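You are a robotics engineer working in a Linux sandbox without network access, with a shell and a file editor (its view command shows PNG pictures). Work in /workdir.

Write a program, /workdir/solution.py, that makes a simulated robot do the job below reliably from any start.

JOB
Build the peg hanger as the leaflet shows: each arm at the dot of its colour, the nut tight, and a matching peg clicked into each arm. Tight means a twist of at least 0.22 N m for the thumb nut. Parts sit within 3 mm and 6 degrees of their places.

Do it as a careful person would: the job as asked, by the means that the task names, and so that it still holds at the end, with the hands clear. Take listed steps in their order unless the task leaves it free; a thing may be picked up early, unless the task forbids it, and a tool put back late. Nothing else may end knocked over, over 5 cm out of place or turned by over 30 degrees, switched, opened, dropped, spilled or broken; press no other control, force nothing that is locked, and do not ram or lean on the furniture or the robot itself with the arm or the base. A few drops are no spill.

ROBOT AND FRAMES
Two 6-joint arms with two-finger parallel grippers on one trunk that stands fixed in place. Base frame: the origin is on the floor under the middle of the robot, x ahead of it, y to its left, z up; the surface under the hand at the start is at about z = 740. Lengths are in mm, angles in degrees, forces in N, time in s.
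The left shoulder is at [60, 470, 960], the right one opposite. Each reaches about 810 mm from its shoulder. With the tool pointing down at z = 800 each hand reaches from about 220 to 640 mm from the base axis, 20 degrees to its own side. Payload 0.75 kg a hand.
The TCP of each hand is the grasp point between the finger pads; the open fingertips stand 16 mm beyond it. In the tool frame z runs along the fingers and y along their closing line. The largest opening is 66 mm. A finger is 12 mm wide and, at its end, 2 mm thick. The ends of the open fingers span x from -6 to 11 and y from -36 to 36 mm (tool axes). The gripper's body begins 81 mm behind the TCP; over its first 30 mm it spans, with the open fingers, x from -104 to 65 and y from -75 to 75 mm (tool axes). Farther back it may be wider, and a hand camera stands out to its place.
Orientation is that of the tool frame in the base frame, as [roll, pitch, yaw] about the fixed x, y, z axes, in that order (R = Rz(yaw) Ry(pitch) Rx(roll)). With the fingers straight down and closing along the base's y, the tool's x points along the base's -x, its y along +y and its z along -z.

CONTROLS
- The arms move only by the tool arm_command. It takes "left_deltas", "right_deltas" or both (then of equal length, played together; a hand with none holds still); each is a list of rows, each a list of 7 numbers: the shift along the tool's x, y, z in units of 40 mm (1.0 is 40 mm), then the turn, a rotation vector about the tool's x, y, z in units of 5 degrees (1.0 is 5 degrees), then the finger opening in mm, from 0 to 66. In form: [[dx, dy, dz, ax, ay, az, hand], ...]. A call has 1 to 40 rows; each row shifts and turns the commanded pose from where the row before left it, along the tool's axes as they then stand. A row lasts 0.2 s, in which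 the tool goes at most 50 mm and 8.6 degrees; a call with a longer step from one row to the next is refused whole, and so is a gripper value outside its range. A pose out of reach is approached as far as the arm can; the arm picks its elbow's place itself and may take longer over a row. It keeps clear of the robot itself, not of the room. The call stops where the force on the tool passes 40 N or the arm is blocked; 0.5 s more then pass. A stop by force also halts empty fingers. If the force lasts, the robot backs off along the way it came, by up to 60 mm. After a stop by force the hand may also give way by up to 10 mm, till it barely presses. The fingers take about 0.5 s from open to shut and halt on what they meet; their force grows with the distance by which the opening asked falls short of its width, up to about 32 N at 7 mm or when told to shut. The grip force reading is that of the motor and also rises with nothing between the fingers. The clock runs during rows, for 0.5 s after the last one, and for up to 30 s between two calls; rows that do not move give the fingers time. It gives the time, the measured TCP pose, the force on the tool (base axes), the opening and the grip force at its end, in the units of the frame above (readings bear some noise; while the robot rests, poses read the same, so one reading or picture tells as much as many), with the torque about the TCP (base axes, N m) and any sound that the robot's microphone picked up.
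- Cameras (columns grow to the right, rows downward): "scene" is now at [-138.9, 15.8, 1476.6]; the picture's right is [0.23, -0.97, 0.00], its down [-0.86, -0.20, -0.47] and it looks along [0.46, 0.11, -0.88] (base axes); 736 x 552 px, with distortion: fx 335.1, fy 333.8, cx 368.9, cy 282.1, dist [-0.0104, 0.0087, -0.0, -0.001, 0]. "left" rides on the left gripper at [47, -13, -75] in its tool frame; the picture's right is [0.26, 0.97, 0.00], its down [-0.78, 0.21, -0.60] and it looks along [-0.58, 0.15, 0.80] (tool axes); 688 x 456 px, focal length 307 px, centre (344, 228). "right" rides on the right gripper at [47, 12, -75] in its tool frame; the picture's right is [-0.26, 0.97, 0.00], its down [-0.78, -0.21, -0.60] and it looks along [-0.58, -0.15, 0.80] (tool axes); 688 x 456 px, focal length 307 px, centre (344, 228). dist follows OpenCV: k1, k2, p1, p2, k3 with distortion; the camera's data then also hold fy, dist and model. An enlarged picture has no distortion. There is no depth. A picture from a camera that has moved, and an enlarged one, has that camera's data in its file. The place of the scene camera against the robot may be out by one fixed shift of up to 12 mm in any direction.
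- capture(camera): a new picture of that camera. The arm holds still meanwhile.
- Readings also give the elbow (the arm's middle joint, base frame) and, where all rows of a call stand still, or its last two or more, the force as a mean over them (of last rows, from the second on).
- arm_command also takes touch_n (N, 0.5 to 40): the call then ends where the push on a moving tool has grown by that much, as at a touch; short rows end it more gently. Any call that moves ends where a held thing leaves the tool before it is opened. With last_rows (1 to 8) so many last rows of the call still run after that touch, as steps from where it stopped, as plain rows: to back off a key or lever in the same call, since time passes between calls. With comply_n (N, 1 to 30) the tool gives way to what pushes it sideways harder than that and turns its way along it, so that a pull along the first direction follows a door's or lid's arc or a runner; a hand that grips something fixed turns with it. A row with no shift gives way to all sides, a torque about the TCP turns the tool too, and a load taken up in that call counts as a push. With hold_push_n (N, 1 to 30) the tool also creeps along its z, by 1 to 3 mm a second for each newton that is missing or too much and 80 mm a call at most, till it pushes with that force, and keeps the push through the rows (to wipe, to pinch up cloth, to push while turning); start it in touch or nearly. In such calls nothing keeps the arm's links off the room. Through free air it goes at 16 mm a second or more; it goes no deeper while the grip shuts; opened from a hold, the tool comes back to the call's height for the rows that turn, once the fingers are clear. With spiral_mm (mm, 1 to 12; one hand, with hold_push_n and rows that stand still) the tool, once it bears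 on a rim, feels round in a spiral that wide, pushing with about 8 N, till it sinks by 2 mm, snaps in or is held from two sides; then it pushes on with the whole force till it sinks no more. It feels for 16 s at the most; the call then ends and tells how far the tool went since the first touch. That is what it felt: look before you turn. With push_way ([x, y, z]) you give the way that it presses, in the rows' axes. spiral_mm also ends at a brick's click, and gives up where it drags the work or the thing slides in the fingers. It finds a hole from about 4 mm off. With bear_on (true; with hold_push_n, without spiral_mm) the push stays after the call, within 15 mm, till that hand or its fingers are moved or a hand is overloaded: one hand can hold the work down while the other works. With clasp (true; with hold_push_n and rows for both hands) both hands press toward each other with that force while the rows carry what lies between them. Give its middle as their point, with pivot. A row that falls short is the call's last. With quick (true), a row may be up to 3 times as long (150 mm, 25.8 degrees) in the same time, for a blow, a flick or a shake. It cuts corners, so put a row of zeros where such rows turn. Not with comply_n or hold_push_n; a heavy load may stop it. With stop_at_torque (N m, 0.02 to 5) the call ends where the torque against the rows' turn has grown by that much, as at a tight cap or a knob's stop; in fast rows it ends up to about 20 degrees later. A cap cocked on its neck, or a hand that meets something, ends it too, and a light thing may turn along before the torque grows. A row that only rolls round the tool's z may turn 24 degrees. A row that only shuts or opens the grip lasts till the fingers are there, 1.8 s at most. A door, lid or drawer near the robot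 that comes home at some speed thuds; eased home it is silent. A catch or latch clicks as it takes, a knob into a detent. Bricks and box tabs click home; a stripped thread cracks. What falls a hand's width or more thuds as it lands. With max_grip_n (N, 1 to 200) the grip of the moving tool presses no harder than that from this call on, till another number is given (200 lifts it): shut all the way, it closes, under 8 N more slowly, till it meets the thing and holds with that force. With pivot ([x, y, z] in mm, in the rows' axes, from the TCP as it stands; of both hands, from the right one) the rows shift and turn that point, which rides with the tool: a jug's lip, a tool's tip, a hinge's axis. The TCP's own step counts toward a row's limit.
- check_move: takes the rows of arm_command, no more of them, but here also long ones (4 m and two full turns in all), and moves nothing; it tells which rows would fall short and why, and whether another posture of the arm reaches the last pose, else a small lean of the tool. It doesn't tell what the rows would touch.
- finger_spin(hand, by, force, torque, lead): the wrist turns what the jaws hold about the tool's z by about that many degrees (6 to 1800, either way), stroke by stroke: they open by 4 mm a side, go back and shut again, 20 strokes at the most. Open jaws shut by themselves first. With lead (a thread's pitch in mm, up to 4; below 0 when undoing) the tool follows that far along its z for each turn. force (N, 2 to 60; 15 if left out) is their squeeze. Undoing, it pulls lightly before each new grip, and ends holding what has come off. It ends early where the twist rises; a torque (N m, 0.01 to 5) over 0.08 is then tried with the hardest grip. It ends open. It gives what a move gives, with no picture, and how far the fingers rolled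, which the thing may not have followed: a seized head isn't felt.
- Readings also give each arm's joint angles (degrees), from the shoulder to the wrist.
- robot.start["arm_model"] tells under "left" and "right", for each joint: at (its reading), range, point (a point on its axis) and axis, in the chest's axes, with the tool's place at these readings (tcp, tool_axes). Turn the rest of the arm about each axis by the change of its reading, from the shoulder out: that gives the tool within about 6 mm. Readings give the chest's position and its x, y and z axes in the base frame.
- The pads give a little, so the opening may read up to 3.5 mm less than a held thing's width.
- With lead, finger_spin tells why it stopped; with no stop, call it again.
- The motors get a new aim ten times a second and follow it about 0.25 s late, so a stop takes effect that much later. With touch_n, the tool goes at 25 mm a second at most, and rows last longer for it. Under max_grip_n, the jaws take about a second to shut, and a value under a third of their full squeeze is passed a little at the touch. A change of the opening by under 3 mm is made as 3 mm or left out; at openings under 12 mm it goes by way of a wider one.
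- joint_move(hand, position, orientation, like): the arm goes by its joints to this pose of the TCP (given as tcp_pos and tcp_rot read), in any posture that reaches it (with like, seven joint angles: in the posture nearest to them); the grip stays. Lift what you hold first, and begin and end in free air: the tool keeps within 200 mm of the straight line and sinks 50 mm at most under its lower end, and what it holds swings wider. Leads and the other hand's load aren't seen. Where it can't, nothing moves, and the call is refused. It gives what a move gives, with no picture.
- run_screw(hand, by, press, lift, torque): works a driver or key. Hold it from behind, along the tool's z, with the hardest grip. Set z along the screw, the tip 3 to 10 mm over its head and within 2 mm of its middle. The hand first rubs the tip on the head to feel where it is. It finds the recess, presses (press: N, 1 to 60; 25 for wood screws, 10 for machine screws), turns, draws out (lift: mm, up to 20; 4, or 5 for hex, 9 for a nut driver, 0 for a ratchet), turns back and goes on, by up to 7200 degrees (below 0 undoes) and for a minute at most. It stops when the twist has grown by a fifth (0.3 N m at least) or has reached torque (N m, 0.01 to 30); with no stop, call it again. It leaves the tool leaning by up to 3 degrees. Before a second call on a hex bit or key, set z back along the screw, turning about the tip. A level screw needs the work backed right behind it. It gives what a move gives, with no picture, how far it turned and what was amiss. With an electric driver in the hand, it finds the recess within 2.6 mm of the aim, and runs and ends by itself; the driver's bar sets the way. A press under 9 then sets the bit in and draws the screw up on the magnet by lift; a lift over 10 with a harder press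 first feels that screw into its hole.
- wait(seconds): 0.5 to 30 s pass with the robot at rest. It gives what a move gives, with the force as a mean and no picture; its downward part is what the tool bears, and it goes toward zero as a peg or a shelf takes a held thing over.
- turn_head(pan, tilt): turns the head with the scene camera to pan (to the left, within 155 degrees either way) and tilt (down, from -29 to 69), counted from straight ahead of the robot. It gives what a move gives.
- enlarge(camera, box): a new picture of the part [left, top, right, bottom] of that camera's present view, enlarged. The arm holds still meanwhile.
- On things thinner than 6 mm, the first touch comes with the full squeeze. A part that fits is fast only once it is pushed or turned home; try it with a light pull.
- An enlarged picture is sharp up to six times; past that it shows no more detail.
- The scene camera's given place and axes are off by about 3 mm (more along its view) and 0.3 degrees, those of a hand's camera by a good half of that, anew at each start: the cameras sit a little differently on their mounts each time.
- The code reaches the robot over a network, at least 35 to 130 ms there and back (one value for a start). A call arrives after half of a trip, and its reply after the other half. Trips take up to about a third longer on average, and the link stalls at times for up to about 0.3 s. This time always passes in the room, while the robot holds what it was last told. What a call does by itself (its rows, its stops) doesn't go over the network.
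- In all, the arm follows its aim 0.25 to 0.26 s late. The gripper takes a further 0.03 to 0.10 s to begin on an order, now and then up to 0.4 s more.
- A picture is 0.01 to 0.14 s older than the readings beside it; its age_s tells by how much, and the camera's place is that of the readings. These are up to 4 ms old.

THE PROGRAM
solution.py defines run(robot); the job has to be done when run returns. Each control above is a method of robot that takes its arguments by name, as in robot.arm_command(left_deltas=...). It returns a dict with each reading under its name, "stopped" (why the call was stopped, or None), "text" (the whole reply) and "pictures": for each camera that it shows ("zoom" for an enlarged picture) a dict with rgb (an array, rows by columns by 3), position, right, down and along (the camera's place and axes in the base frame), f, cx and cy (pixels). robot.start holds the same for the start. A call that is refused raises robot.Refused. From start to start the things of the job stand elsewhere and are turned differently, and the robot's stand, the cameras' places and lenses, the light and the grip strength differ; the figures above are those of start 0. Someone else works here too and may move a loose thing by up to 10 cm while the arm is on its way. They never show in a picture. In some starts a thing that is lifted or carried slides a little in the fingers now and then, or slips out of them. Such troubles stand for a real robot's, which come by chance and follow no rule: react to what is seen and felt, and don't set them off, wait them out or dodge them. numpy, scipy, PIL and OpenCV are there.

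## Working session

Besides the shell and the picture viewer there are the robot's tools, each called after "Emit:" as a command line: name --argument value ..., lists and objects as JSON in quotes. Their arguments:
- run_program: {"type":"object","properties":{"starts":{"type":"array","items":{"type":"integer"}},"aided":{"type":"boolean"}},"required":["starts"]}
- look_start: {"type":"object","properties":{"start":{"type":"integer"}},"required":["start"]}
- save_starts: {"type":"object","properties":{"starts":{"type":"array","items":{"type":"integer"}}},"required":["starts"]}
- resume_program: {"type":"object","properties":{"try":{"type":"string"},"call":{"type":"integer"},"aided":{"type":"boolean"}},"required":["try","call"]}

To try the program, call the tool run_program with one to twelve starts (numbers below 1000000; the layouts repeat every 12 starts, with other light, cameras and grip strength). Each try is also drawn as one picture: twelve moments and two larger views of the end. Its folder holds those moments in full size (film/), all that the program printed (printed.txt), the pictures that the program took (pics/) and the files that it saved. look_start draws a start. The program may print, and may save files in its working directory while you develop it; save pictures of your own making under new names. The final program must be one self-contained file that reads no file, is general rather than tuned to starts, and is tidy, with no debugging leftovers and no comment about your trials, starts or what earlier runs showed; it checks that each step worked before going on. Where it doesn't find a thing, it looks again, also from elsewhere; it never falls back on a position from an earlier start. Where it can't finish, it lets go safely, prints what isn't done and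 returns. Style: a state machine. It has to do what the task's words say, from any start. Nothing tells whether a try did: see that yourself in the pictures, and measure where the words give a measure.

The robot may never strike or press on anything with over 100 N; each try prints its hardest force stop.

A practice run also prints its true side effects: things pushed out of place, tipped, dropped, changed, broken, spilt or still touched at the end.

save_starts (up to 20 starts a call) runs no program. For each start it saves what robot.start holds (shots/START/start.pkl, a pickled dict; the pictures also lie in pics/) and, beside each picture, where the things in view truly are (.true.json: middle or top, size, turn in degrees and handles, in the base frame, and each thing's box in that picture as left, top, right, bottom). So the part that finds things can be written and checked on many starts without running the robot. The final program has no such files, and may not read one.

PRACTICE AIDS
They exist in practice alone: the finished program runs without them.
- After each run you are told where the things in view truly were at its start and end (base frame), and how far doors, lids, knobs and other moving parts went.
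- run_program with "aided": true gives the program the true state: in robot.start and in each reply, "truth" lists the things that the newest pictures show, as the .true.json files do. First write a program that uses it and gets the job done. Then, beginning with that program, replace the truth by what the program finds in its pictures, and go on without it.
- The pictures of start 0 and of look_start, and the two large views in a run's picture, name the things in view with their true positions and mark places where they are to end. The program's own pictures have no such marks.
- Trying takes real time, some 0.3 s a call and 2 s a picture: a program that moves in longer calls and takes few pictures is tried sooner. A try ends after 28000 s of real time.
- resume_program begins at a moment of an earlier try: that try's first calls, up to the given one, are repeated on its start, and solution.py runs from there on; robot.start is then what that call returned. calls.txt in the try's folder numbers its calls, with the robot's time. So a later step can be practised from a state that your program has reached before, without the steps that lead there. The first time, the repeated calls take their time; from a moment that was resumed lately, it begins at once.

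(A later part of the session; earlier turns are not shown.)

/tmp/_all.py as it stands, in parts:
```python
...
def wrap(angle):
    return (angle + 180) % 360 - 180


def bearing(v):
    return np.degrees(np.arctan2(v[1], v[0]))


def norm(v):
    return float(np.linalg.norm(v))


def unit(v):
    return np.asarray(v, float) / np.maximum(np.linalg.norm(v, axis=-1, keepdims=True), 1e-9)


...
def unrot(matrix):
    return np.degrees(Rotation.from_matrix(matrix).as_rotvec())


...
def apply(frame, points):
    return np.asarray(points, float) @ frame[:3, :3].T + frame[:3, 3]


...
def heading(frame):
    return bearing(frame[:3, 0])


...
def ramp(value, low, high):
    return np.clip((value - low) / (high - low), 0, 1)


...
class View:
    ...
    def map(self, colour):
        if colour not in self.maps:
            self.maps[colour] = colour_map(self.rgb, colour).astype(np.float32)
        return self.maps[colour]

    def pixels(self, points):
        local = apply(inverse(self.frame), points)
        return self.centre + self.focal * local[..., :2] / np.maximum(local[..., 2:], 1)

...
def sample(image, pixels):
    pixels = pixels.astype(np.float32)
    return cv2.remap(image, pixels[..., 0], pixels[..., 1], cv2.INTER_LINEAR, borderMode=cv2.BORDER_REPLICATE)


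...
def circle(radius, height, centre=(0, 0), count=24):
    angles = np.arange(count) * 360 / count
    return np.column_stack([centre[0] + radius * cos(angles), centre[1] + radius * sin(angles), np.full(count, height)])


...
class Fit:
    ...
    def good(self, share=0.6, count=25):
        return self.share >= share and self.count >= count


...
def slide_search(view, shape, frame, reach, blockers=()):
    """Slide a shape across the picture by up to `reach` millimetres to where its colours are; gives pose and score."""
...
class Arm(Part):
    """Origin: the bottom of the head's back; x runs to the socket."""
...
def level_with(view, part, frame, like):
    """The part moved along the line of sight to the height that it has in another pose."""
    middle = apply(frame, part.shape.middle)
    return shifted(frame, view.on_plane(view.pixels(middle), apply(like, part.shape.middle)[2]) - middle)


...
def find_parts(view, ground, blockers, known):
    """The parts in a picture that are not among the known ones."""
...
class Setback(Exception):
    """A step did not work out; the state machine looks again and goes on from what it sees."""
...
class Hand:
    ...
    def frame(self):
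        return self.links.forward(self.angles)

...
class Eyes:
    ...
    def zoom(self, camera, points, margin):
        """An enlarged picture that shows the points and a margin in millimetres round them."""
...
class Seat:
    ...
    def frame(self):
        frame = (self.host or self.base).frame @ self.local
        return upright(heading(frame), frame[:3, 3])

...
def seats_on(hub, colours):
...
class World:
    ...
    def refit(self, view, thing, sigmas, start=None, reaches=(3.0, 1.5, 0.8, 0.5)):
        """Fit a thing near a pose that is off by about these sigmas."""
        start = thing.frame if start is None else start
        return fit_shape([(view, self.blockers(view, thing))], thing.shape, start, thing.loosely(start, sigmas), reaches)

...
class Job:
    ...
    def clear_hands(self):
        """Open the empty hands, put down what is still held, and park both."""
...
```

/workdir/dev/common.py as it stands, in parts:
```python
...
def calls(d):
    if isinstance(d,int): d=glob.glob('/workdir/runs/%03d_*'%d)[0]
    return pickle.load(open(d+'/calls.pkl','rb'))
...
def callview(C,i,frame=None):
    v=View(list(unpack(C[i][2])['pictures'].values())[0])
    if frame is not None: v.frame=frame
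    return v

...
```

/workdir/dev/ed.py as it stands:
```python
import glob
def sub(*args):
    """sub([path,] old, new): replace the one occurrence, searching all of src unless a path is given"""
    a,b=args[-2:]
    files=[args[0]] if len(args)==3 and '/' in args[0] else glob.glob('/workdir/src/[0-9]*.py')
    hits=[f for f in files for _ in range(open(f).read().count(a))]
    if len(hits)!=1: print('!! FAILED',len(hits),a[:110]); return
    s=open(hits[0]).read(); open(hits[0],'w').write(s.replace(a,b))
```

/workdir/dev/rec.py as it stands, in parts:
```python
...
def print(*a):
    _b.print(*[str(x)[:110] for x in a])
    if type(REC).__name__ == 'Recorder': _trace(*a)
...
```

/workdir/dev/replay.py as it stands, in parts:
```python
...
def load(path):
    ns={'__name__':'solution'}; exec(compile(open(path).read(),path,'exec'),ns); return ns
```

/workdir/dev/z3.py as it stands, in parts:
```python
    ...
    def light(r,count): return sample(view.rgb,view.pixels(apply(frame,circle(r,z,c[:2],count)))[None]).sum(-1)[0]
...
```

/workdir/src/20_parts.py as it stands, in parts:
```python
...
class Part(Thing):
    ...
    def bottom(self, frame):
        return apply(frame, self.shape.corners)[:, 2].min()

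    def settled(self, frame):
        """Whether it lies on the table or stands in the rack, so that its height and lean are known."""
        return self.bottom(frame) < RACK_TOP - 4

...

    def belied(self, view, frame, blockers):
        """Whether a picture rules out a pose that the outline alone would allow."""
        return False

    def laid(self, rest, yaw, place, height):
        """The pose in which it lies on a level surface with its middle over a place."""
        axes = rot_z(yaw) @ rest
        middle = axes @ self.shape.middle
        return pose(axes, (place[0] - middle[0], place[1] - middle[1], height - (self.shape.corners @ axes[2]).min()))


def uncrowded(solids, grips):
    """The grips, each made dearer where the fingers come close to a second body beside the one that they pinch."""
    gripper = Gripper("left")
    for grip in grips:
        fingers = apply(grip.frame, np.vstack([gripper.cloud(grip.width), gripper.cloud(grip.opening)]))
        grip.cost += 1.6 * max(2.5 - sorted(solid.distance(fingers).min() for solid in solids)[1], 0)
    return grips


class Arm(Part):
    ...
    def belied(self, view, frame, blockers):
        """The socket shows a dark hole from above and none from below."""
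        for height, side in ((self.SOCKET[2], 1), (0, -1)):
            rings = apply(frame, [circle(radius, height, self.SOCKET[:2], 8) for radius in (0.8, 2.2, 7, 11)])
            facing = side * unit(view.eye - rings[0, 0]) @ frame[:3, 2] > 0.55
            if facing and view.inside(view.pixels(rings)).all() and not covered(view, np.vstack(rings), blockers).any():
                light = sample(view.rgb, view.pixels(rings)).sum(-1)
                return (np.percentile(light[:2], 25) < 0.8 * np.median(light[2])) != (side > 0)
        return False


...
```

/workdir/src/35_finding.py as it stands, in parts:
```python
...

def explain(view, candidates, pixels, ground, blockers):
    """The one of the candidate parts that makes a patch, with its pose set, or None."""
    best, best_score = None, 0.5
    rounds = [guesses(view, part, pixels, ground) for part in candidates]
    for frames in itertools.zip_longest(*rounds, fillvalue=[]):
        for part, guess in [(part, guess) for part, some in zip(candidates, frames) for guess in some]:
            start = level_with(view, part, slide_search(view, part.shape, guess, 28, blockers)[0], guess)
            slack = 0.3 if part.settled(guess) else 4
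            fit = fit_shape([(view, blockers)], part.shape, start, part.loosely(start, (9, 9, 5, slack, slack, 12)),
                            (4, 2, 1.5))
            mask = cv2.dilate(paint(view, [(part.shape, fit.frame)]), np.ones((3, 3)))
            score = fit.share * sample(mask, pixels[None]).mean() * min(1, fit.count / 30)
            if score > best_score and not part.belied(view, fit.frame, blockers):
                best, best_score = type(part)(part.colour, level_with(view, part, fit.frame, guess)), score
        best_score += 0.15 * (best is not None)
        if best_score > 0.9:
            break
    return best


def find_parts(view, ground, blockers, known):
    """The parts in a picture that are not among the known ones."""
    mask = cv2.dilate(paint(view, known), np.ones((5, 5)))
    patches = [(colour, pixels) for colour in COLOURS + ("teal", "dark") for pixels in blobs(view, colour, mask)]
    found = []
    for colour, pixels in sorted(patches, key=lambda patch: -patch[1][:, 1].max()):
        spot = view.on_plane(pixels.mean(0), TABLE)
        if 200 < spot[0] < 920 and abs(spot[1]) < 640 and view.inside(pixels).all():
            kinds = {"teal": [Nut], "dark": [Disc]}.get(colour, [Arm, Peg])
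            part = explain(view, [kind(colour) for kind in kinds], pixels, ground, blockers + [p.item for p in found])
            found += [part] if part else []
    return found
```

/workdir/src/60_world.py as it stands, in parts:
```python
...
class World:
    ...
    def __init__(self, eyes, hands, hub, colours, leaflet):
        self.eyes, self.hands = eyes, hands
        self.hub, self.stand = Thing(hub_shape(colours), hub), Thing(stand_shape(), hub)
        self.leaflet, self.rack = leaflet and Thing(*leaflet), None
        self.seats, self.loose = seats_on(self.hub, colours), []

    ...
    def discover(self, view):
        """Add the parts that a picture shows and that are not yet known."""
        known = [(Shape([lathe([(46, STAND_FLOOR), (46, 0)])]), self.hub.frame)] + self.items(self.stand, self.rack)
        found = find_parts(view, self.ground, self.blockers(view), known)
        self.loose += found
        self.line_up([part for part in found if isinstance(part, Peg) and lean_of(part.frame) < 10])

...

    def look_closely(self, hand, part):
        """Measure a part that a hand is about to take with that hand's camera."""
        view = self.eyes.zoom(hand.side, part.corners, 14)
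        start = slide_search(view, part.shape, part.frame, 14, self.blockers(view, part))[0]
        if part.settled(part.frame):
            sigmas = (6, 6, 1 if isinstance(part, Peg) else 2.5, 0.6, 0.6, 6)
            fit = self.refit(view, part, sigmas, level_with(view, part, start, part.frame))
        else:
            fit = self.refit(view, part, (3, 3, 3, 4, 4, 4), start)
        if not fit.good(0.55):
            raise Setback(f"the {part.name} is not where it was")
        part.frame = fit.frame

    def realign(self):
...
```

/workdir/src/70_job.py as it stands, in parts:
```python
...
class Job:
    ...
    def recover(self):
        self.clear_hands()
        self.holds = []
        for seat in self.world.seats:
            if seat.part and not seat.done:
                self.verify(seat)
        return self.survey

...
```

View /workdir/m1.png

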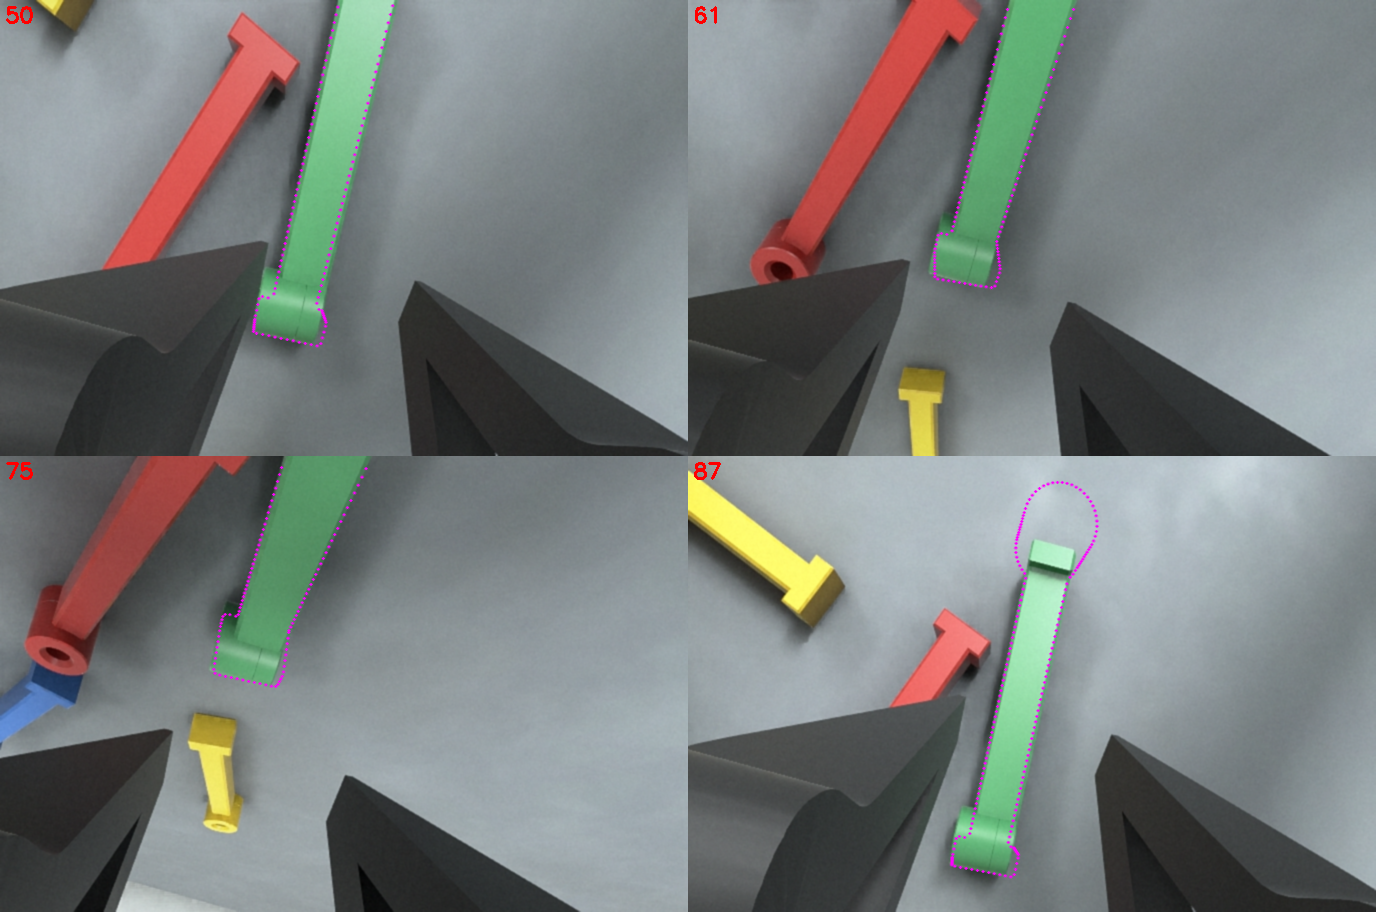

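```bash
cd /workdir/dev; sleep 240; cat /tmp/z8a.txt /tmp/z8b.txt; cat > z9.py <<'EOF'
from common import *
D=pickle.load(open('/tmp/f1.pkl','rb'))+pickle.load(open('/tmp/f2.pkl','rb'))
def name(r):
    F=r['frame']; up=F[2,:3]; k=np.abs(up).argmax()
    return '%s%s%s h%d'%(r['kind'][0],'xyz'[k],'+-'[int(up[k]<0)],bearing(F[:3,0 if r['kind']=='Arm' else 2]))
def old(r): return r['share']*r['inside']*min(1,r['count']/30)*(not r['belied'])
if __name__=='__main__':
  for i,d in enumerate(D):
    if not d['first']:
        print(i,d['run'],d['call'],d['colour'],d['n'],'chosen',d['chosen'] and name(dict(kind=d['chosen'][0],frame=d['chosen'][1])))
        for r in sorted(d['rows'],key=old,reverse=True)[:3]: print('      ',name(r),*[f"{k[:4]} {r[k]:.2f}" for k in('share','inside','tight','fill','seen')],r['count'])
EOF
python3 z9.py
```

```text
034_start3 17
034_start4 38
034_start5 56
034_start6 75
034_start7 93
031_start25 109
031_start26 125
032_start38 143
032_start44 159
033_start3 179
033_start4 199

real	2m27.139s
user	2m21.778s
sys	0m1.974s
034_start8 20
034_start9 40
034_start10 58
031_start32 74
031_start34 92
032_start46 109
032_start47 128
033_start5 148
033_start6 170

real	1m58.793s
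user	1m52.274s
sys	0m2.449s
16 034_start3 56 green 1164 chosen Az+ h9
       Az- h9 shar 0.84 insi 0.99 tigh 0.93 fill 0.92 seen 1.00 154
       Az+ h9 shar 0.84 insi 0.99 tigh 0.93 fill 0.91 seen 1.00 157
       Ay- h9 shar 0.63 insi 0.99 tigh 0.96 fill 0.82 seen 0.98 118
33 034_start4 45 green 1382 chosen Az+ h-124
       Az+ h-124 shar 0.80 insi 1.00 tigh 1.00 fill 0.87 seen 1.00 143
       Az- h56 shar 0.50 insi 0.98 tigh 0.95 fill 0.81 seen 1.00 91
       Ay- h-124 shar 0.48 insi 1.00 tigh 0.98 fill 0.76 seen 1.00 87
34 034_start4 117 green 569 chosen Pz+ h-86
       Py- h159 shar 0.67 insi 1.00 tigh 0.92 fill 0.79 seen 0.95 70
       Py- h-19 shar 0.64 insi 0.99 tigh 0.95 fill 0.80 seen 0.91 64
       Pz+ h-86 shar 0.57 insi 0.99 tigh 0.94 fill 0.67 seen 1.00 68
35 034_start4 123 green 569 chosen Py- h159
       Py- h159 shar 0.75 insi 0.98 tigh 0.90 fill 0.79 seen 0.95 77
       Py- h-19 shar 0.66 insi 0.99 tigh 0.95 fill 0.80 seen 0.91 65
       Pz+ h-94 shar 0.52 insi 0.98 tigh 0.93 fill 0.71 seen 1.00 64
36 034_start4 136 red 1023 chosen Py- h-178
       Py- h-178 shar 0.83 insi 0.99 tigh 0.92 fill 0.95 seen 0.99 101
       Py- h1 shar 0.68 insi 0.98 tigh 0.92 fill 0.92 seen 0.96 75
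       Ay+ h2 shar 0.60 insi 0.96 tigh 0.92 fill 0.87 seen 0.64 65
37 034_start4 158 red 788 chosen Px- h-18
       Px- h-18 shar 0.94 insi 1.00 tigh 0.99 fill 0.92 seen 0.56 62
       Ay+ h161 shar 0.76 insi 1.00 tigh 0.99 fill 0.89 seen 0.42 50
       Ay- h161 shar 0.76 insi 1.00 tigh 0.99 fill 0.89 seen 0.43 50
54 034_start5 47 green 1500 chosen Az- h-160
       Az- h-160 shar 0.70 insi 0.96 tigh 0.90 fill 0.90 seen 1.00 130
       Ay+ h18 shar 0.57 insi 1.00 tigh 1.00 fill 0.87 seen 1.00 105
       Az- h17 shar 0.56 insi 0.97 tigh 0.91 fill 0.89 seen 1.00 103
55 034_start5 101 green 1497 chosen Az- h-160
       Az- h-160 shar 0.70 insi 0.96 tigh 0.90 fill 0.90 seen 1.00 131
       Ay+ h18 shar 0.58 insi 1.00 tigh 1.00 fill 0.87 seen 1.00 106
       Az- h17 shar 0.58 insi 0.97 tigh 0.91 fill 0.89 seen 1.00 107
72 034_start6 44 green 1907 chosen Ay- h-44
       Ay- h-44 shar 0.76 insi 1.00 tigh 0.98 fill 0.89 seen 1.00 147
       Ay+ h-41 shar 0.55 insi 0.98 tigh 0.95 fill 0.86 seen 1.00 108
       Ay+ h134 shar 0.55 insi 0.98 tigh 0.96 fill 0.83 seen 1.00 103
73 034_start6 192 green 513 chosen Py- h-28
       Py- h-28 shar 0.82 insi 1.00 tigh 0.96 fill 0.83 seen 0.72 66
       Py- h150 shar 0.71 insi 1.00 tigh 0.97 fill 0.81 seen 0.78 65
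       Ay+ h150 shar 0.66 insi 1.00 tigh 0.95 fill 0.79 seen 0.45 65
74 034_start6 247 red 462 chosen Px- h40
       Px- h40 shar 0.59 insi 1.00 tigh 1.00 fill 0.84 seen 0.64 46
       Py- h-139 shar 0.53 insi 1.00 tigh 1.00 fill 0.79 seen 0.65 42
       Py- h42 shar 0.50 insi 1.00 tigh 1.00 fill 0.78 seen 0.66 39
91 034_start7 44 green 1497 chosen Az- h-36
       Az- h-36 shar 0.64 insi 1.00 tigh 0.96 fill 0.93 seen 0.93 106
       Ay- h-37 shar 0.59 insi 0.99 tigh 0.98 fill 0.85 seen 0.93 97
       Ay+ h-34 shar 0.56 insi 0.99 tigh 0.96 fill 0.89 seen 0.93 92
92 034_start7 173 red 952 chosen Px- h172
       Px- h172 shar 0.79 insi 1.00 tigh 0.95 fill 0.89 seen 1.00 100
       Py- h170 shar 0.73 insi 1.00 tigh 0.96 fill 0.90 seen 1.00 89
       Ay+ h-7 shar 0.64 insi 1.00 tigh 0.97 fill 0.54 seen 1.00 73
141 032_start38 36 green 1738 chosen Az+ h32
       Az+ h32 shar 0.75 insi 1.00 tigh 0.99 fill 0.91 seen 1.00 143
       Ay+ h32 shar 0.48 insi 0.96 tigh 0.91 fill 0.76 seen 1.00 99
       Ay- h32 shar 0.47 insi 0.98 tigh 0.96 fill 0.76 seen 1.00 92
142 032_start38 286 blue 1506 chosen Az+ h-72
       Ay- h-72 shar 0.99 insi 1.00 tigh 0.95 fill 0.94 seen 1.00 185
       Az+ h-72 shar 0.99 insi 1.00 tigh 0.96 fill 0.93 seen 1.00 191
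       Az- h110 shar 0.66 insi 0.98 tigh 0.92 fill 0.88 seen 1.00 125
175 033_start3 47 green 1506 chosen Az+ h-172
       Ay- h-172 shar 0.63 insi 1.00 tigh 0.98 fill 0.77 seen 0.75 84
       Az+ h-172 shar 0.63 insi 1.00 tigh 1.00 fill 0.89 seen 0.74 87
       Ay+ h-172 shar 0.63 insi 1.00 tigh 0.98 fill 0.78 seen 0.74 85
176 033_start3 53 green 1678 chosen Az+ h-174
       Az+ h-174 shar 0.94 insi 1.00 tigh 1.00 fill 0.89 seen 0.77 130
       Az- h-173 shar 0.89 insi 1.00 tigh 1.00 fill 0.89 seen 0.76 125
       Az- h3 shar 0.71 insi 0.99 tigh 0.99 fill 0.82 seen 0.81 102
177 033_start3 139 green 357 chosen Py- h108
       Py- h108 shar 0.66 insi 1.00 tigh 0.97 fill 0.87 seen 0.43 35
       Px- h-42 shar 0.56 insi 0.93 tigh 0.85 fill 0.94 seen 0.41 25
       Py- h-75 shar 0.52 insi 0.92 tigh 0.83 fill 0.90 seen 0.36 20
178 033_start3 194 red 541 chosen Py- h105
       Py- h105 shar 0.86 insi 1.00 tigh 0.97 fill 0.89 seen 0.68 71
       Px- h103 shar 0.77 insi 1.00 tigh 0.97 fill 0.89 seen 0.67 68
       Px- h-75 shar 0.62 insi 1.00 tigh 0.96 fill 0.85 seen 0.70 47
195 033_start4 44 green 1055 chosen Az- h24
       Az- h24 shar 0.82 insi 1.00 tigh 0.95 fill 0.89 seen 0.95 136
       Az- h-155 shar 0.60 insi 0.98 tigh 0.91 fill 0.84 seen 0.99 113
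       Ay- h24 shar 0.47 insi 0.99 tigh 0.98 fill 0.76 seen 1.00 90
196 033_start4 126 green 430 chosen Px- h-33
       Px- h-33 shar 0.83 insi 1.00 tigh 1.00 fill 0.75 seen 0.77 72
       Ay- h145 shar 0.72 insi 1.00 tigh 0.99 fill 0.76 seen 0.42 58
       Ay+ h145 shar 0.70 insi 1.00 tigh 0.98 fill 0.76 seen 0.42 57
197 033_start4 166 green 659 chosen Px- h-160
       Px- h-160 shar 0.75 insi 1.00 tigh 1.00 fill 0.86 seen 0.70 89
       Px- h18 shar 0.74 insi 1.00 tigh 0.98 fill 0.83 seen 0.75 92
       Py- h-160 shar 0.68 insi 0.99 tigh 0.97 fill 0.84 seen 0.73 79
198 033_start4 182 red 878 chosen Px- h-55
       Px- h-55 shar 0.95 insi 1.00 tigh 0.94 fill 0.94 seen 1.00 121
       Py- h-58 shar 0.83 insi 1.00 tigh 0.95 fill 0.90 seen 1.00 106
       Py- h125 shar 0.77 insi 0.98 tigh 0.92 fill 0.93 seen 1.00 96
215 034_start8 36 green 1403 chosen Az+ h-12
       Az+ h-12 shar 0.92 insi 1.00 tigh 0.99 fill 0.89 seen 1.00 173
       Ay- h-12 shar 0.72 insi 0.99 tigh 0.97 fill 0.86 seen 1.00 134
       Ay+ h167 shar 0.67 insi 0.99 tigh 0.96 fill 0.81 seen 1.00 125
216 034_start8 51 green 1140 chosen Az- h28
       Az- h28 shar 0.66 insi 1.00 tigh 0.95 fill 0.90 seen 1.00 116
       Ay- h-150 shar 0.51 insi 0.96 tigh 0.89 fill 0.75 seen 1.00 100
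       Ay+ h28 shar 0.48 insi 0.97 tigh 0.89 fill 0.76 seen 1.00 95
217 034_start8 194 green 897 chosen Py- h-67
       Py- h-67 shar 0.59 insi 1.00 tigh 0.97 fill 0.89 seen 0.96 69
       Px- h-68 shar 0.52 insi 1.00 tigh 0.96 fill 0.87 seen 0.88 57
       Py- h115 shar 0.46 insi 0.99 tigh 0.97 fill 0.88 seen 0.92 54
218 034_start8 212 red 1415 chosen Py- h92
       Py- h92 shar 0.86 insi 1.00 tigh 0.98 fill 0.92 seen 1.00 108
       Py- h-90 shar 0.75 insi 0.99 tigh 0.96 fill 0.90 seen 1.00 97
       Px- h90 shar 0.74 insi 1.00 tigh 0.95 fill 0.94 seen 1.00 97
235 034_start9 44 green 2432 chosen Az+ h103
       Az+ h103 shar 0.93 insi 1.00 tigh 1.00 fill 0.91 seen 1.00 171
       Ay+ h104 shar 0.76 insi 1.00 tigh 0.98 fill 0.86 seen 1.00 140
       Az- h-78 shar 0.64 insi 0.97 tigh 0.94 fill 0.87 seen 1.00 115
236 034_start9 137 green 801 chosen Px- h-27
       Px- h-27 shar 0.71 insi 0.96 tigh 0.87 fill 0.84 seen 0.73 83
       Px- h150 shar 0.60 insi 0.95 tigh 0.88 fill 0.83 seen 0.67 71
       Py- h148 shar 0.57 insi 0.97 tigh 0.91 fill 0.79 seen 0.76 64
237 034_start9 148 green 956 chosen Py- h-46
       Py- h-46 shar 0.77 insi 1.00 tigh 1.00 fill 0.83 seen 0.93 98
       Py- h133 shar 0.67 insi 1.00 tigh 0.98 fill 0.83 seen 0.90 84
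       Px- h-47 shar 0.64 insi 1.00 tigh 1.00 fill 0.82 seen 0.91 82
238 034_start9 213 red 1296 chosen Px- h-56
       Px- h-56 shar 0.94 insi 1.00 tigh 0.96 fill 0.94 seen 1.00 124
       Py- h-58 shar 0.82 insi 1.00 tigh 0.97 fill 0.90 seen 1.00 108
       Py- h124 shar 0.71 insi 0.98 tigh 0.95 fill 0.88 seen 1.00 91
255 034_start10 47 green 1568 chosen Az+ h-87
       Ay- h-87 shar 0.94 insi 1.00 tigh 0.99 fill 0.90 seen 1.00 175
       Az+ h-87 shar 0.92 insi 1.00 tigh 0.99 fill 0.91 seen 1.00 170
       Az- h94 shar 0.67 insi 0.97 tigh 0.94 fill 0.86 seen 1.00 123
256 034_start10 348 red 1211 chosen Px- h-93
       Px- h-93 shar 0.92 insi 1.00 tigh 0.97 fill 0.94 seen 1.00 122
       Py- h-96 shar 0.88 insi 1.00 tigh 0.98 fill 0.92 seen 1.00 115
       Py- h87 shar 0.70 insi 0.97 tigh 0.93 fill 0.89 seen 1.00 90
289 031_start34 158 green 919 chosen Az+ h-154
       Az+ h-154 shar 0.64 insi 1.00 tigh 0.96 fill 0.86 seen 1.00 115
       Ay- h-154 shar 0.56 insi 0.98 tigh 0.91 fill 0.75 seen 1.00 102
       Az- h25 shar 0.48 insi 0.96 tigh 0.90 fill 0.81 seen 1.00 88
290 031_start34 288 blue 1824 chosen Az+ h95
       Az+ h95 shar 0.90 insi 1.00 tigh 0.97 fill 0.97 seen 1.00 165
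       Ay+ h95 shar 0.86 insi 1.00 tigh 0.99 fill 0.94 seen 1.00 146
       Ay- h94 shar 0.69 insi 0.99 tigh 0.98 fill 0.91 seen 1.00 113
307 032_start46 326 blue 1440 chosen Az+ h112
       Az+ h112 shar 0.95 insi 1.00 tigh 0.94 fill 0.97 seen 1.00 184
       Ay+ h112 shar 0.94 insi 1.00 tigh 0.93 fill 0.98 seen 1.00 175
       Az- h-71 shar 0.68 insi 0.97 tigh 0.90 fill 0.92 seen 1.00 130
324 032_start47 75 red 1989 chosen Az+ h-30
       Az+ h-30 shar 0.98 insi 1.00 tigh 0.96 fill 0.93 seen 1.00 187
       Ay- h-31 shar 0.81 insi 1.00 tigh 0.96 fill 0.92 seen 1.00 147
       Ay+ h-30 shar 0.69 insi 0.99 tigh 0.95 fill 0.88 seen 1.00 125
325 032_start47 305 green 178 chosen Az+ h2
       Az+ h2 shar 0.76 insi 1.00 tigh 0.99 fill 0.90 seen 0.51 48
       Az- h2 shar 0.75 insi 1.00 tigh 0.99 fill 0.89 seen 0.51 53
       Px- h-174 shar 0.75 insi 0.99 tigh 0.93 fill 0.92 seen 0.48 36
326 032_start47 306 blue 2376 chosen Az+ h-96
       Az+ h-96 shar 0.99 insi 1.00 tigh 0.95 fill 0.99 seen 1.00 184
       Ay- h-96 shar 0.73 insi 0.99 tigh 0.98 fill 0.94 seen 1.00 141
       Az- h85 shar 0.68 insi 0.96 tigh 0.91 fill 0.93 seen 1.00 127
343 033_start5 44 green 2190 chosen Ay- h-52
       Ay- h-52 shar 0.89 insi 1.00 tigh 0.99 fill 0.90 seen 0.94 172
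       Ay+ h-52 shar 0.68 insi 0.99 tigh 0.96 fill 0.87 seen 0.96 127
       Ay+ h127 shar 0.59 insi 0.98 tigh 0.95 fill 0.85 seen 0.91 110
344 033_start5 57 green 1919 chosen Az- h-52
       Az- h-52 shar 0.73 insi 1.00 tigh 0.99 fill 0.90 seen 1.00 136
       Ay- h-51 shar 0.65 insi 0.99 tigh 0.97 fill 0.84 seen 1.00 116
       Ay+ h-50 shar 0.63 insi 0.99 tigh 0.98 fill 0.84 seen 1.00 112
345 033_start5 178 green 1058 chosen Px- h-81
       Px- h-81 shar 0.82 insi 1.00 tigh 0.98 fill 0.88 seen 1.00 92
       Py- h-84 shar 0.73 insi 1.00 tigh 1.00 fill 0.85 seen 1.00 84
       Py- h100 shar 0.71 insi 0.98 tigh 0.95 fill 0.83 seen 1.00 74
346 033_start5 251 red 685 chosen Px- h134
       Px- h134 shar 0.62 insi 1.00 tigh 0.98 fill 0.84 seen 0.79 59
       Px- h-42 shar 0.62 insi 0.99 tigh 0.95 fill 0.85 seen 0.81 71
       Py- h-43 shar 0.54 insi 1.00 tigh 0.98 fill 0.85 seen 0.84 70
363 033_start6 45 green 1857 chosen Az+ h39
       Az+ h39 shar 0.98 insi 1.00 tigh 0.99 fill 0.90 seen 1.00 183
       Az- h-141 shar 0.59 insi 0.95 tigh 0.92 fill 0.82 seen 1.00 105
       Ay+ h39 shar 0.50 insi 0.99 tigh 0.98 fill 0.79 seen 1.00 95
364 033_start6 131 green 645 chosen Py- h17
       Py- h17 shar 0.63 insi 1.00 tigh 0.99 fill 0.84 seen 0.85 58
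       Px- h21 shar 0.61 insi 1.00 tigh 0.99 fill 0.83 seen 0.83 49
       Px- h-160 shar 0.59 insi 1.00 tigh 0.97 fill 0.85 seen 0.77 51
365 033_start6 131 blue 724 chosen Py- h-12
       Py- h-12 shar 0.94 insi 0.87 tigh 0.79 fill 0.83 seen 0.80 84
       Ay- h167 shar 0.66 insi 0.97 tigh 0.91 fill 0.78 seen 0.49 62
       Py- h166 shar 0.71 insi 0.83 tigh 0.74 fill 0.82 seen 0.82 66
366 033_start6 183 green 623 chosen Py- h20
       Py- h20 shar 0.61 insi 1.00 tigh 1.00 fill 0.69 seen 0.91 55
       Py- h-163 shar 0.60 insi 0.99 tigh 0.97 fill 0.70 seen 0.89 58
       Px- h22 shar 0.49 insi 1.00 tigh 0.99 fill 0.70 seen 0.83 45
367 033_start6 183 red 275 chosen None
       Py- h10 shar 0.16 insi 0.92 tigh 0.88 fill 0.30 seen 0.84 17
       Pz+ h-108 shar 0.21 insi 0.79 tigh 0.72 fill 0.34 seen 0.82 12
       Ay- h-4 shar 0.09 insi 0.90 tigh 0.85 fill 0.25 seen 0.72 18
368 033_start6 183 red 274 chosen Px- h62
       Px- h62 shar 0.58 insi 1.00 tigh 1.00 fill 0.77 seen 0.74 51
       Px- h-108 shar 0.58 insi 1.00 tigh 0.97 fill 0.80 seen 0.71 50
       Py- h-114 shar 0.53 insi 1.00 tigh 0.97 fill 0.79 seen 0.72 44
```

```bash
cd /workdir/dev; cat > z10.py <<'EOF'
from z9 import *
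F=[d for d in D if d['first'] and d['rows']]
print(len(F),'chosen none',sum(d['chosen'] is None for d in F))
for d in F:
    if d['chosen'] is None: print('  none',d['run'],d['colour'],d['n'],d['at'].round(),max(map(old,d['rows'])).round(2))
F=[d for d in F if d['chosen']]
for label,sc in [('old',old)]+[('k%d'%k,lambda r,k=k: r['share']*min(1,r['count']/30)*(not r['belied'])*(r['tight']*r['fill'])**k) for k in (1,2,3,4)]+[('ins%d'%k,lambda r,k=k: r['share']*min(1,r['count']/30)*(not r['belied'])*(r['inside']**2*r['fill'])**k) for k in (1,2,3)]:
    m=[];m2=[];lo=[]
    for d in F:
        usual=sorted([r for r in d['rows'] if r['rnd']==0],key=sc,reverse=True); odd=max((r for r in d['rows'] if r['rnd']==1),key=sc)
        m.append(sc(odd)/sc(usual[0])); lo.append(sc(usual[0]))
        ref=max(usual,key=old); other=[r for r in usual if r['kind']!=ref['kind'] or (r['kind']=='Arm' and abs(wrap(heading(r['frame'])-heading(ref['frame'])))>90)]
        m2.append(max(map(sc,other))/sc(ref))
    print(label,'odd/usual',np.sort(m)[::-1][:7].round(2),'wrong usual',np.sort(m2)[::-1][:4].round(2),'lowest',np.sort(lo)[:4].round(2))
    ch=[]
    for i,d in enumerate(D):
        if not d['first']:
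            a=max(d['rows'],key=lambda r:sc(r)*(1.2 if r['rnd']==0 else 1)); b=max(d['rows'],key=lambda r:old(r)*(1.2 if r['rnd']==0 else 1))
            if name(a)!=name(b): ch.append((i,name(a)))
    print('    ',ch)
EOF
python3 z10.py
```

```text
320 chosen none 0
old odd/usual [1.26 1.23 1.19 1.18 1.18 1.15 1.14] wrong usual [0.71 0.69 0.68 0.68] lowest [0.53 0.53 0.57 0.58]
     []
k1 odd/usual [1.35 1.28 1.24 1.19 1.18 1.18 1.16] wrong usual [0.68 0.66 0.65 0.65] lowest [0.38 0.41 0.41 0.41]
     [(34, 'Py- h159'), (368, 'Px- h-108')]
k2 odd/usual [1.48 1.4  1.29 1.25 1.24 1.23 1.21] wrong usual [0.62 0.61 0.61 0.6 ] lowest [0.23 0.26 0.27 0.27]
     [(34, 'Py- h-19'), (368, 'Px- h-108')]
k3 odd/usual [1.62 1.52 1.34 1.34 1.3  1.28 1.24] wrong usual [0.57 0.57 0.57 0.55] lowest [0.14 0.17 0.17 0.17]
     [(34, 'Py- h-19'), (35, 'Py- h-19'), (54, 'Ay+ h18'), (55, 'Ay+ h18'), (236, 'Py- h-28'), (368, 'Px- h-108')]
k4 odd/usual [1.77 1.65 1.44 1.39 1.35 1.33 1.32] wrong usual [0.53 0.53 0.53 0.51] lowest [0.08 0.1  0.1  0.1 ]
     [(34, 'Py- h-19'), (35, 'Py- h-19'), (54, 'Ay+ h18'), (55, 'Ay+ h18'), (92, 'Py- h170'), (236, 'Py- h-28'), (367, 'Px- h-164'), (368, 'Px- h-108')]
ins1 odd/usual [1.38 1.32 1.26 1.23 1.21 1.2  1.19] wrong usual [0.69 0.66 0.66 0.66] lowest [0.41 0.41 0.41 0.43]
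     [(34, 'Py- h159'), (368, 'Px- h-108')]
ins2 odd/usual [1.55 1.47 1.33 1.31 1.31 1.27 1.26] wrong usual [0.64 0.62 0.61 0.61] lowest [0.26 0.27 0.28 0.29]
     [(34, 'Py- h159'), (368, 'Px- h-108')]
ins3 odd/usual [1.74 1.64 1.45 1.41 1.4  1.37 1.34] wrong usual [0.6  0.58 0.56 0.56] lowest [0.17 0.17 0.17 0.18]
     [(34, 'Py- h159'), (365, 'Ay- h167'), (367, 'Px- h-164'), (368, 'Px- h-108')]
```

```bash
cd /workdir/dev; cat > z11.py <<'EOF'
from z9 import *
F=[d for d in D if d['first'] and d['rows']]
CC={}
def hole(d,frame):
    C=CC.setdefault(d['run'],None) or CC.__setitem__(d['run'],calls('/workdir/runs/'+d['run'])) or CC[d['run']]
    v=callview(C,d['call'],d['cam'])
    rings=apply(frame,[circle(r,18.6,Arm.SOCKET[:2],8) for r in (0.8,2.2,7,11)]); light=sample(v.rgb,v.pixels(rings)).sum(-1)
    return round(float(np.percentile(light[:2],25)/np.median(light[2])),2), round(float(unit(v.eye-rings[0,0])@frame[:3,2]),2)
rows=[]
for d in F:
    u=max((r for r in d['rows'] if r['rnd']==0),key=old); o=max((r for r in d['rows'] if r['rnd']==1),key=old)
    rows.append((old(o)-old(u),d,u,o))
for m,d,u,o in sorted(rows,key=lambda r:-r[0])[:22]:
    print(round(m,2),d['run'],d['colour'],name(u),round(old(u),2),'seen',round(u['seen'],2),'|',name(o),round(old(o),2),hole(d,u['frame']) if u['kind']=='Arm' else '')
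print(np.sort([hole(d,u['frame']) for m,d,u,o in rows if u['kind']=='Arm'],0)[[0,1,2,3,-8,-7,-6,-5,-4,-3,-2,-1]])
EOF
python3 z11.py
```

```text
0.16 034_start3 green Az+ h-165 0.59 seen 0.71 | Ay- h-165 0.75 (0.35, 0.86)
0.13 033_start4 green Pz+ h-57 0.58 seen 1.0 | Py- h-22 0.71 
0.12 032_start44 green Pz+ h-98 0.62 seen 1.0 | Py- h-18 0.74 
0.11 033_start3 green Az+ h-165 0.61 seen 0.71 | Ay- h-165 0.72 (0.35, 0.86)
0.1 034_start4 green Pz+ h-77 0.57 seen 1.0 | Py- h-22 0.68 
0.09 034_start5 red Pz+ h-75 0.69 seen 0.82 | Py- h-10 0.78 
0.09 031_start26 red Pz+ h22 0.62 seen 0.79 | Py- h-18 0.71 
0.09 031_start32 green Pz+ h-95 0.65 seen 1.0 | Py- h-18 0.74 
0.08 034_start4 yellow Pz+ h-99 0.71 seen 1.0 | Py- h-24 0.79 
0.08 032_start47 green Pz+ h-83 0.66 seen 1.0 | Py- h-17 0.73 
0.07 032_start46 red Pz+ h62 0.71 seen 0.79 | Py- h-15 0.77 
0.07 031_start26 blue Pz+ h75 0.67 seen 0.78 | Py- h-21 0.74 
0.06 032_start44 green Pz+ h-91 0.7 seen 0.85 | Py- h-24 0.76 
0.05 034_start8 green Pz+ h-82 0.7 seen 1.0 | Py- h-18 0.76 
0.05 032_start38 red Pz+ h17 0.67 seen 0.78 | Py- h-18 0.72 
0.05 031_start32 green Pz+ h-87 0.63 seen 0.84 | Py- h-24 0.68 
0.03 031_start34 red Pz+ h65 0.77 seen 0.79 | Py- h-15 0.8 
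0.03 033_start5 red Pz+ h-82 0.67 seen 0.82 | Py- h-9 0.7 
0.03 032_start38 blue Pz+ h75 0.68 seen 0.79 | Py- h-22 0.7 
0.02 033_start4 yellow Pz+ h-98 0.82 seen 0.8 | Py- h-30 0.85 
0.02 031_start26 green Az+ h-162 0.53 seen 0.48 | Az- h-162 0.55 (1.01, 0.71)
0.02 032_start46 green Az+ h121 0.88 seen 1.0 | Ay+ h121 0.89 (0.39, 0.69)
[[0.33 0.61]
 [0.33 0.61]
 [0.34 0.61]
 [0.35 0.61]
 [0.57 0.82]
 [0.6  0.82]
 [0.62 0.82]
 [0.62 0.83]
 [0.99 0.84]
 [1.   0.84]
 [1.01 0.86]
 [1.01 0.86]]
```

```bash
cd /workdir/dev; cat > e.py <<'EOF'
from ed import sub
sub('''    def belied(self, view, frame, blockers):
        """Whether a picture rules out a pose that the outline alone would allow."""
        return False
''','''    def credit(self, view, frame, blockers):
        """A factor for what a picture tells of a pose beyond the outline: 0 rules it out, over 1 bears it out."""
        return 1.0
''')
sub('''    def belied(self, view, frame, blockers):
        """The socket shows''','''    def credit(self, view, frame, blockers):
        """The socket shows''')
sub('''                return (np.percentile(light[:2], 25) < 0.8 * np.median(light[2])) != (side > 0)
        return False
''','''                hole = np.percentile(light[:2], 25) < 0.8 * np.median(light[2])
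                return 1.3 * hole if side > 0 else 1.0 - hole
        return 1.0
''')
sub('''def explain(view, candidates, pixels, ground, blockers):
    """The one of the candidate parts that makes a patch, with its pose set, or None."""''',
'''def explain(view, candidates, pixels, ground, blockers, favour):
    """The one of the candidate parts that makes a patch, or None. The usual poses score `favour` more."""''')
sub('''            if score > best_score and not part.belied(view, fit.frame, blockers):
''','''            score *= part.credit(view, fit.frame, blockers)
            if score > best_score:
''')
sub('''        best_score += 0.15 * (best is not None)''','''        best_score += favour * (best is not None)''')
sub('''def find_parts(view, ground, blockers, known):''','''def find_parts(view, ground, blockers, known, favour):''')
sub('''            kinds = {"teal": [Nut], "dark": [Disc]}.get(colour, [Arm, Peg])
            part = explain(view, [kind(colour) for kind in kinds], pixels, ground, blockers + [p.item for p in found])
''','''            candidates = [kind(colour) for kind in {"teal": [Nut], "dark": [Disc]}.get(colour, [Arm, Peg])]
            part = explain(view, candidates, pixels, ground, blockers + [other.item for other in found], favour)
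''')
sub('''        found = find_parts(view, self.ground, self.blockers(view), known)''','''        found = find_parts(view, self.ground, self.blockers(view), known, 0.15 if self.disturbed else 0.4)''')
sub('''        self.seats, self.loose = seats_on(self.hub, colours), []''','''        self.seats, self.loose, self.disturbed = seats_on(self.hub, colours), [], False''')
sub('''        self.clear_hands()
        self.holds = []
''','''        self.clear_hands()
        self.holds, self.world.disturbed = [], True
''')
sub('''    def look_closely(self, hand, part):
        """Measure a part that a hand is about to take with that hand's camera."""
        view = self.eyes.zoom(hand.side, part.corners, 14)
        start = slide_search(view, part.shape, part.frame, 14, self.blockers(view, part))[0]
        if part.settled(part.frame):
            sigmas = (6, 6, 1 if isinstance(part, Peg) else 2.5, 0.6, 0.6, 6)
            fit = self.refit(view, part, sigmas, level_with(view, part, start, part.frame))
        else:
            fit = self.refit(view, part, (3, 3, 3, 4, 4, 4), start)
        if not fit.good(0.55):
            raise Setback(f"the {part.name} is not where it was")
        part.frame = fit.frame
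''','''    def close_fit(self, view, part, frame):
        """Fit a part near a pose, in a picture from close by. A fit that strays in height counts for less."""
        blockers = self.blockers(view, part)
        start = slide_search(view, part.shape, frame, 14, blockers)[0]
        if part.settled(frame):
            sigmas = (6, 6, 1 if isinstance(part, Peg) else 2.5, 0.6, 0.6, 6)
            fit = self.refit(view, part, sigmas, level_with(view, part, start, frame))
        else:
            fit = self.refit(view, part, (3, 3, 3, 4, 4, 4), start)
        fit.share *= ramp(abs(part.bottom(fit.frame) - part.bottom(frame)), 22, 9)
        return fit

    def look_closely(self, hand, part):
        """Measure a part that a hand is about to take with that hand's camera."""
        view = self.eyes.zoom(hand.side, part.corners, 14)
        fit = self.close_fit(view, part, part.frame)
        if part.toppled and not fit.good(0.85) and not any(other.load for other in self.hands.values()):
            rival = max((self.close_fit(view, part, frame) for frame in part.rolled()), key=lambda fit: fit.share)
            if rival.good(max(fit.share + 0.05, 0.6)) and norm(unrot(rival.frame[:3, :3] @ fit.frame[:3, :3].T)) > 45:
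                part.frame = rival.frame
                raise Setback(f"the {part.name} lies otherwise than it seemed")
        if not fit.good(0.55):
            raise Setback(f"the {part.name} is not where it was")
        part.frame = fit.frame
''')
sub('''

def uncrowded(solids, grips):''','''
    def rolled(self):
        """All poses in which it could lie along the same line as now."""
        yaw = bearing(self.frame[:3, :3] @ self.lengthwise)
        return [self.laid(rest, yaw + turn, self.middle, self.bottom(self.frame))
                for rest in self.rests if abs(rest[2] @ self.lengthwise) < 0.5 for turn in (0, 180)]


def uncrowded(solids, grips):''')
EOF
python3 e.py; cd ..; grep -n "rests = " src/20_parts.py; cd dev; python3 - <<'EOF'
from common import *
for k in (Arm,Peg):
    for r in k.rests: print(k.__name__, (r@k.lengthwise).round(2))
EOF
grep -n "find_parts\|belied" *.py | head
```

```text
127:    rests = [np.eye(3), rot_x(90), rot_x(-90), rot_y(-2.9) @ rot_x(180)]
163:    rests = [np.eye(3), rot_y(-2.5) @ rot_z(-90) @ rot_x(-90), rot_y(91.5)]
179:    rests = [np.eye(3)]
192:    rests = [np.eye(3)]
Arm [1. 0. 0.]
Arm [1. 0. 0.]
Arm [1. 0. 0.]
Arm [1.   0.   0.05]
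Peg [0. 0. 1.]
Peg [1.   0.   0.04]
Peg [ 1.    0.   -0.03]
e.py:2:sub('''    def belied(self, view, frame, blockers):
e.py:9:sub('''    def belied(self, view, frame, blockers):
e.py:22:sub('''            if score > best_score and not part.belied(view, fit.frame, blockers):
e.py:27:sub('''def find_parts(view, ground, blockers, known):''','''def find_parts(view, ground, blockers, known, favour):''')
e.py:33:sub('''        found = find_parts(view, self.ground, self.blockers(view), known)''','''        found = find_parts(view, self.ground, self.blockers(view), known, 0.15 if self.disturbed else 0.4)''')
v16.py:17:        w=callview(C,i); new=find_parts(w,ground,[stand,(sh,HUB)],[p.item for p in found]+[(Shape([lathe([(46,-18),(46,0)])]),HUB),leaf]); found+=new
v17.py:17:            found+=find_parts(callview(C,i),ground,[stand,(sh,HUB)],[p.item for p in found]+[(Shape([lathe([(46,-18),(46,0)])]),HUB),leaf])
v21.py:19:v17.find_parts=find_parts
w7.py:10:        found+=find_parts(callview(C,i),ground,[World.PLATFORM.item,stand,(sh,HUB)]+[p.item for p in found],[p.item for p in found]+[(Shape([lathe([(46,-18),(46,0)])]),HUB),leaf])
z10.py:7:for label,sc in [('old',old)]+[('k%d'%k,lambda r,k=k: r['share']*min(1,r['count']/30)*(not r['belied'])*(r['tight']*r['fill'])**k) for k in (1,2,3,4)]+[('ins%d'%k,lambda r,k=k: r['share']*min(1,r['count']/30)*(not r['belied'])*(r['inside']**2*r['fill'])**k) for k in (1,2,3)]:
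```

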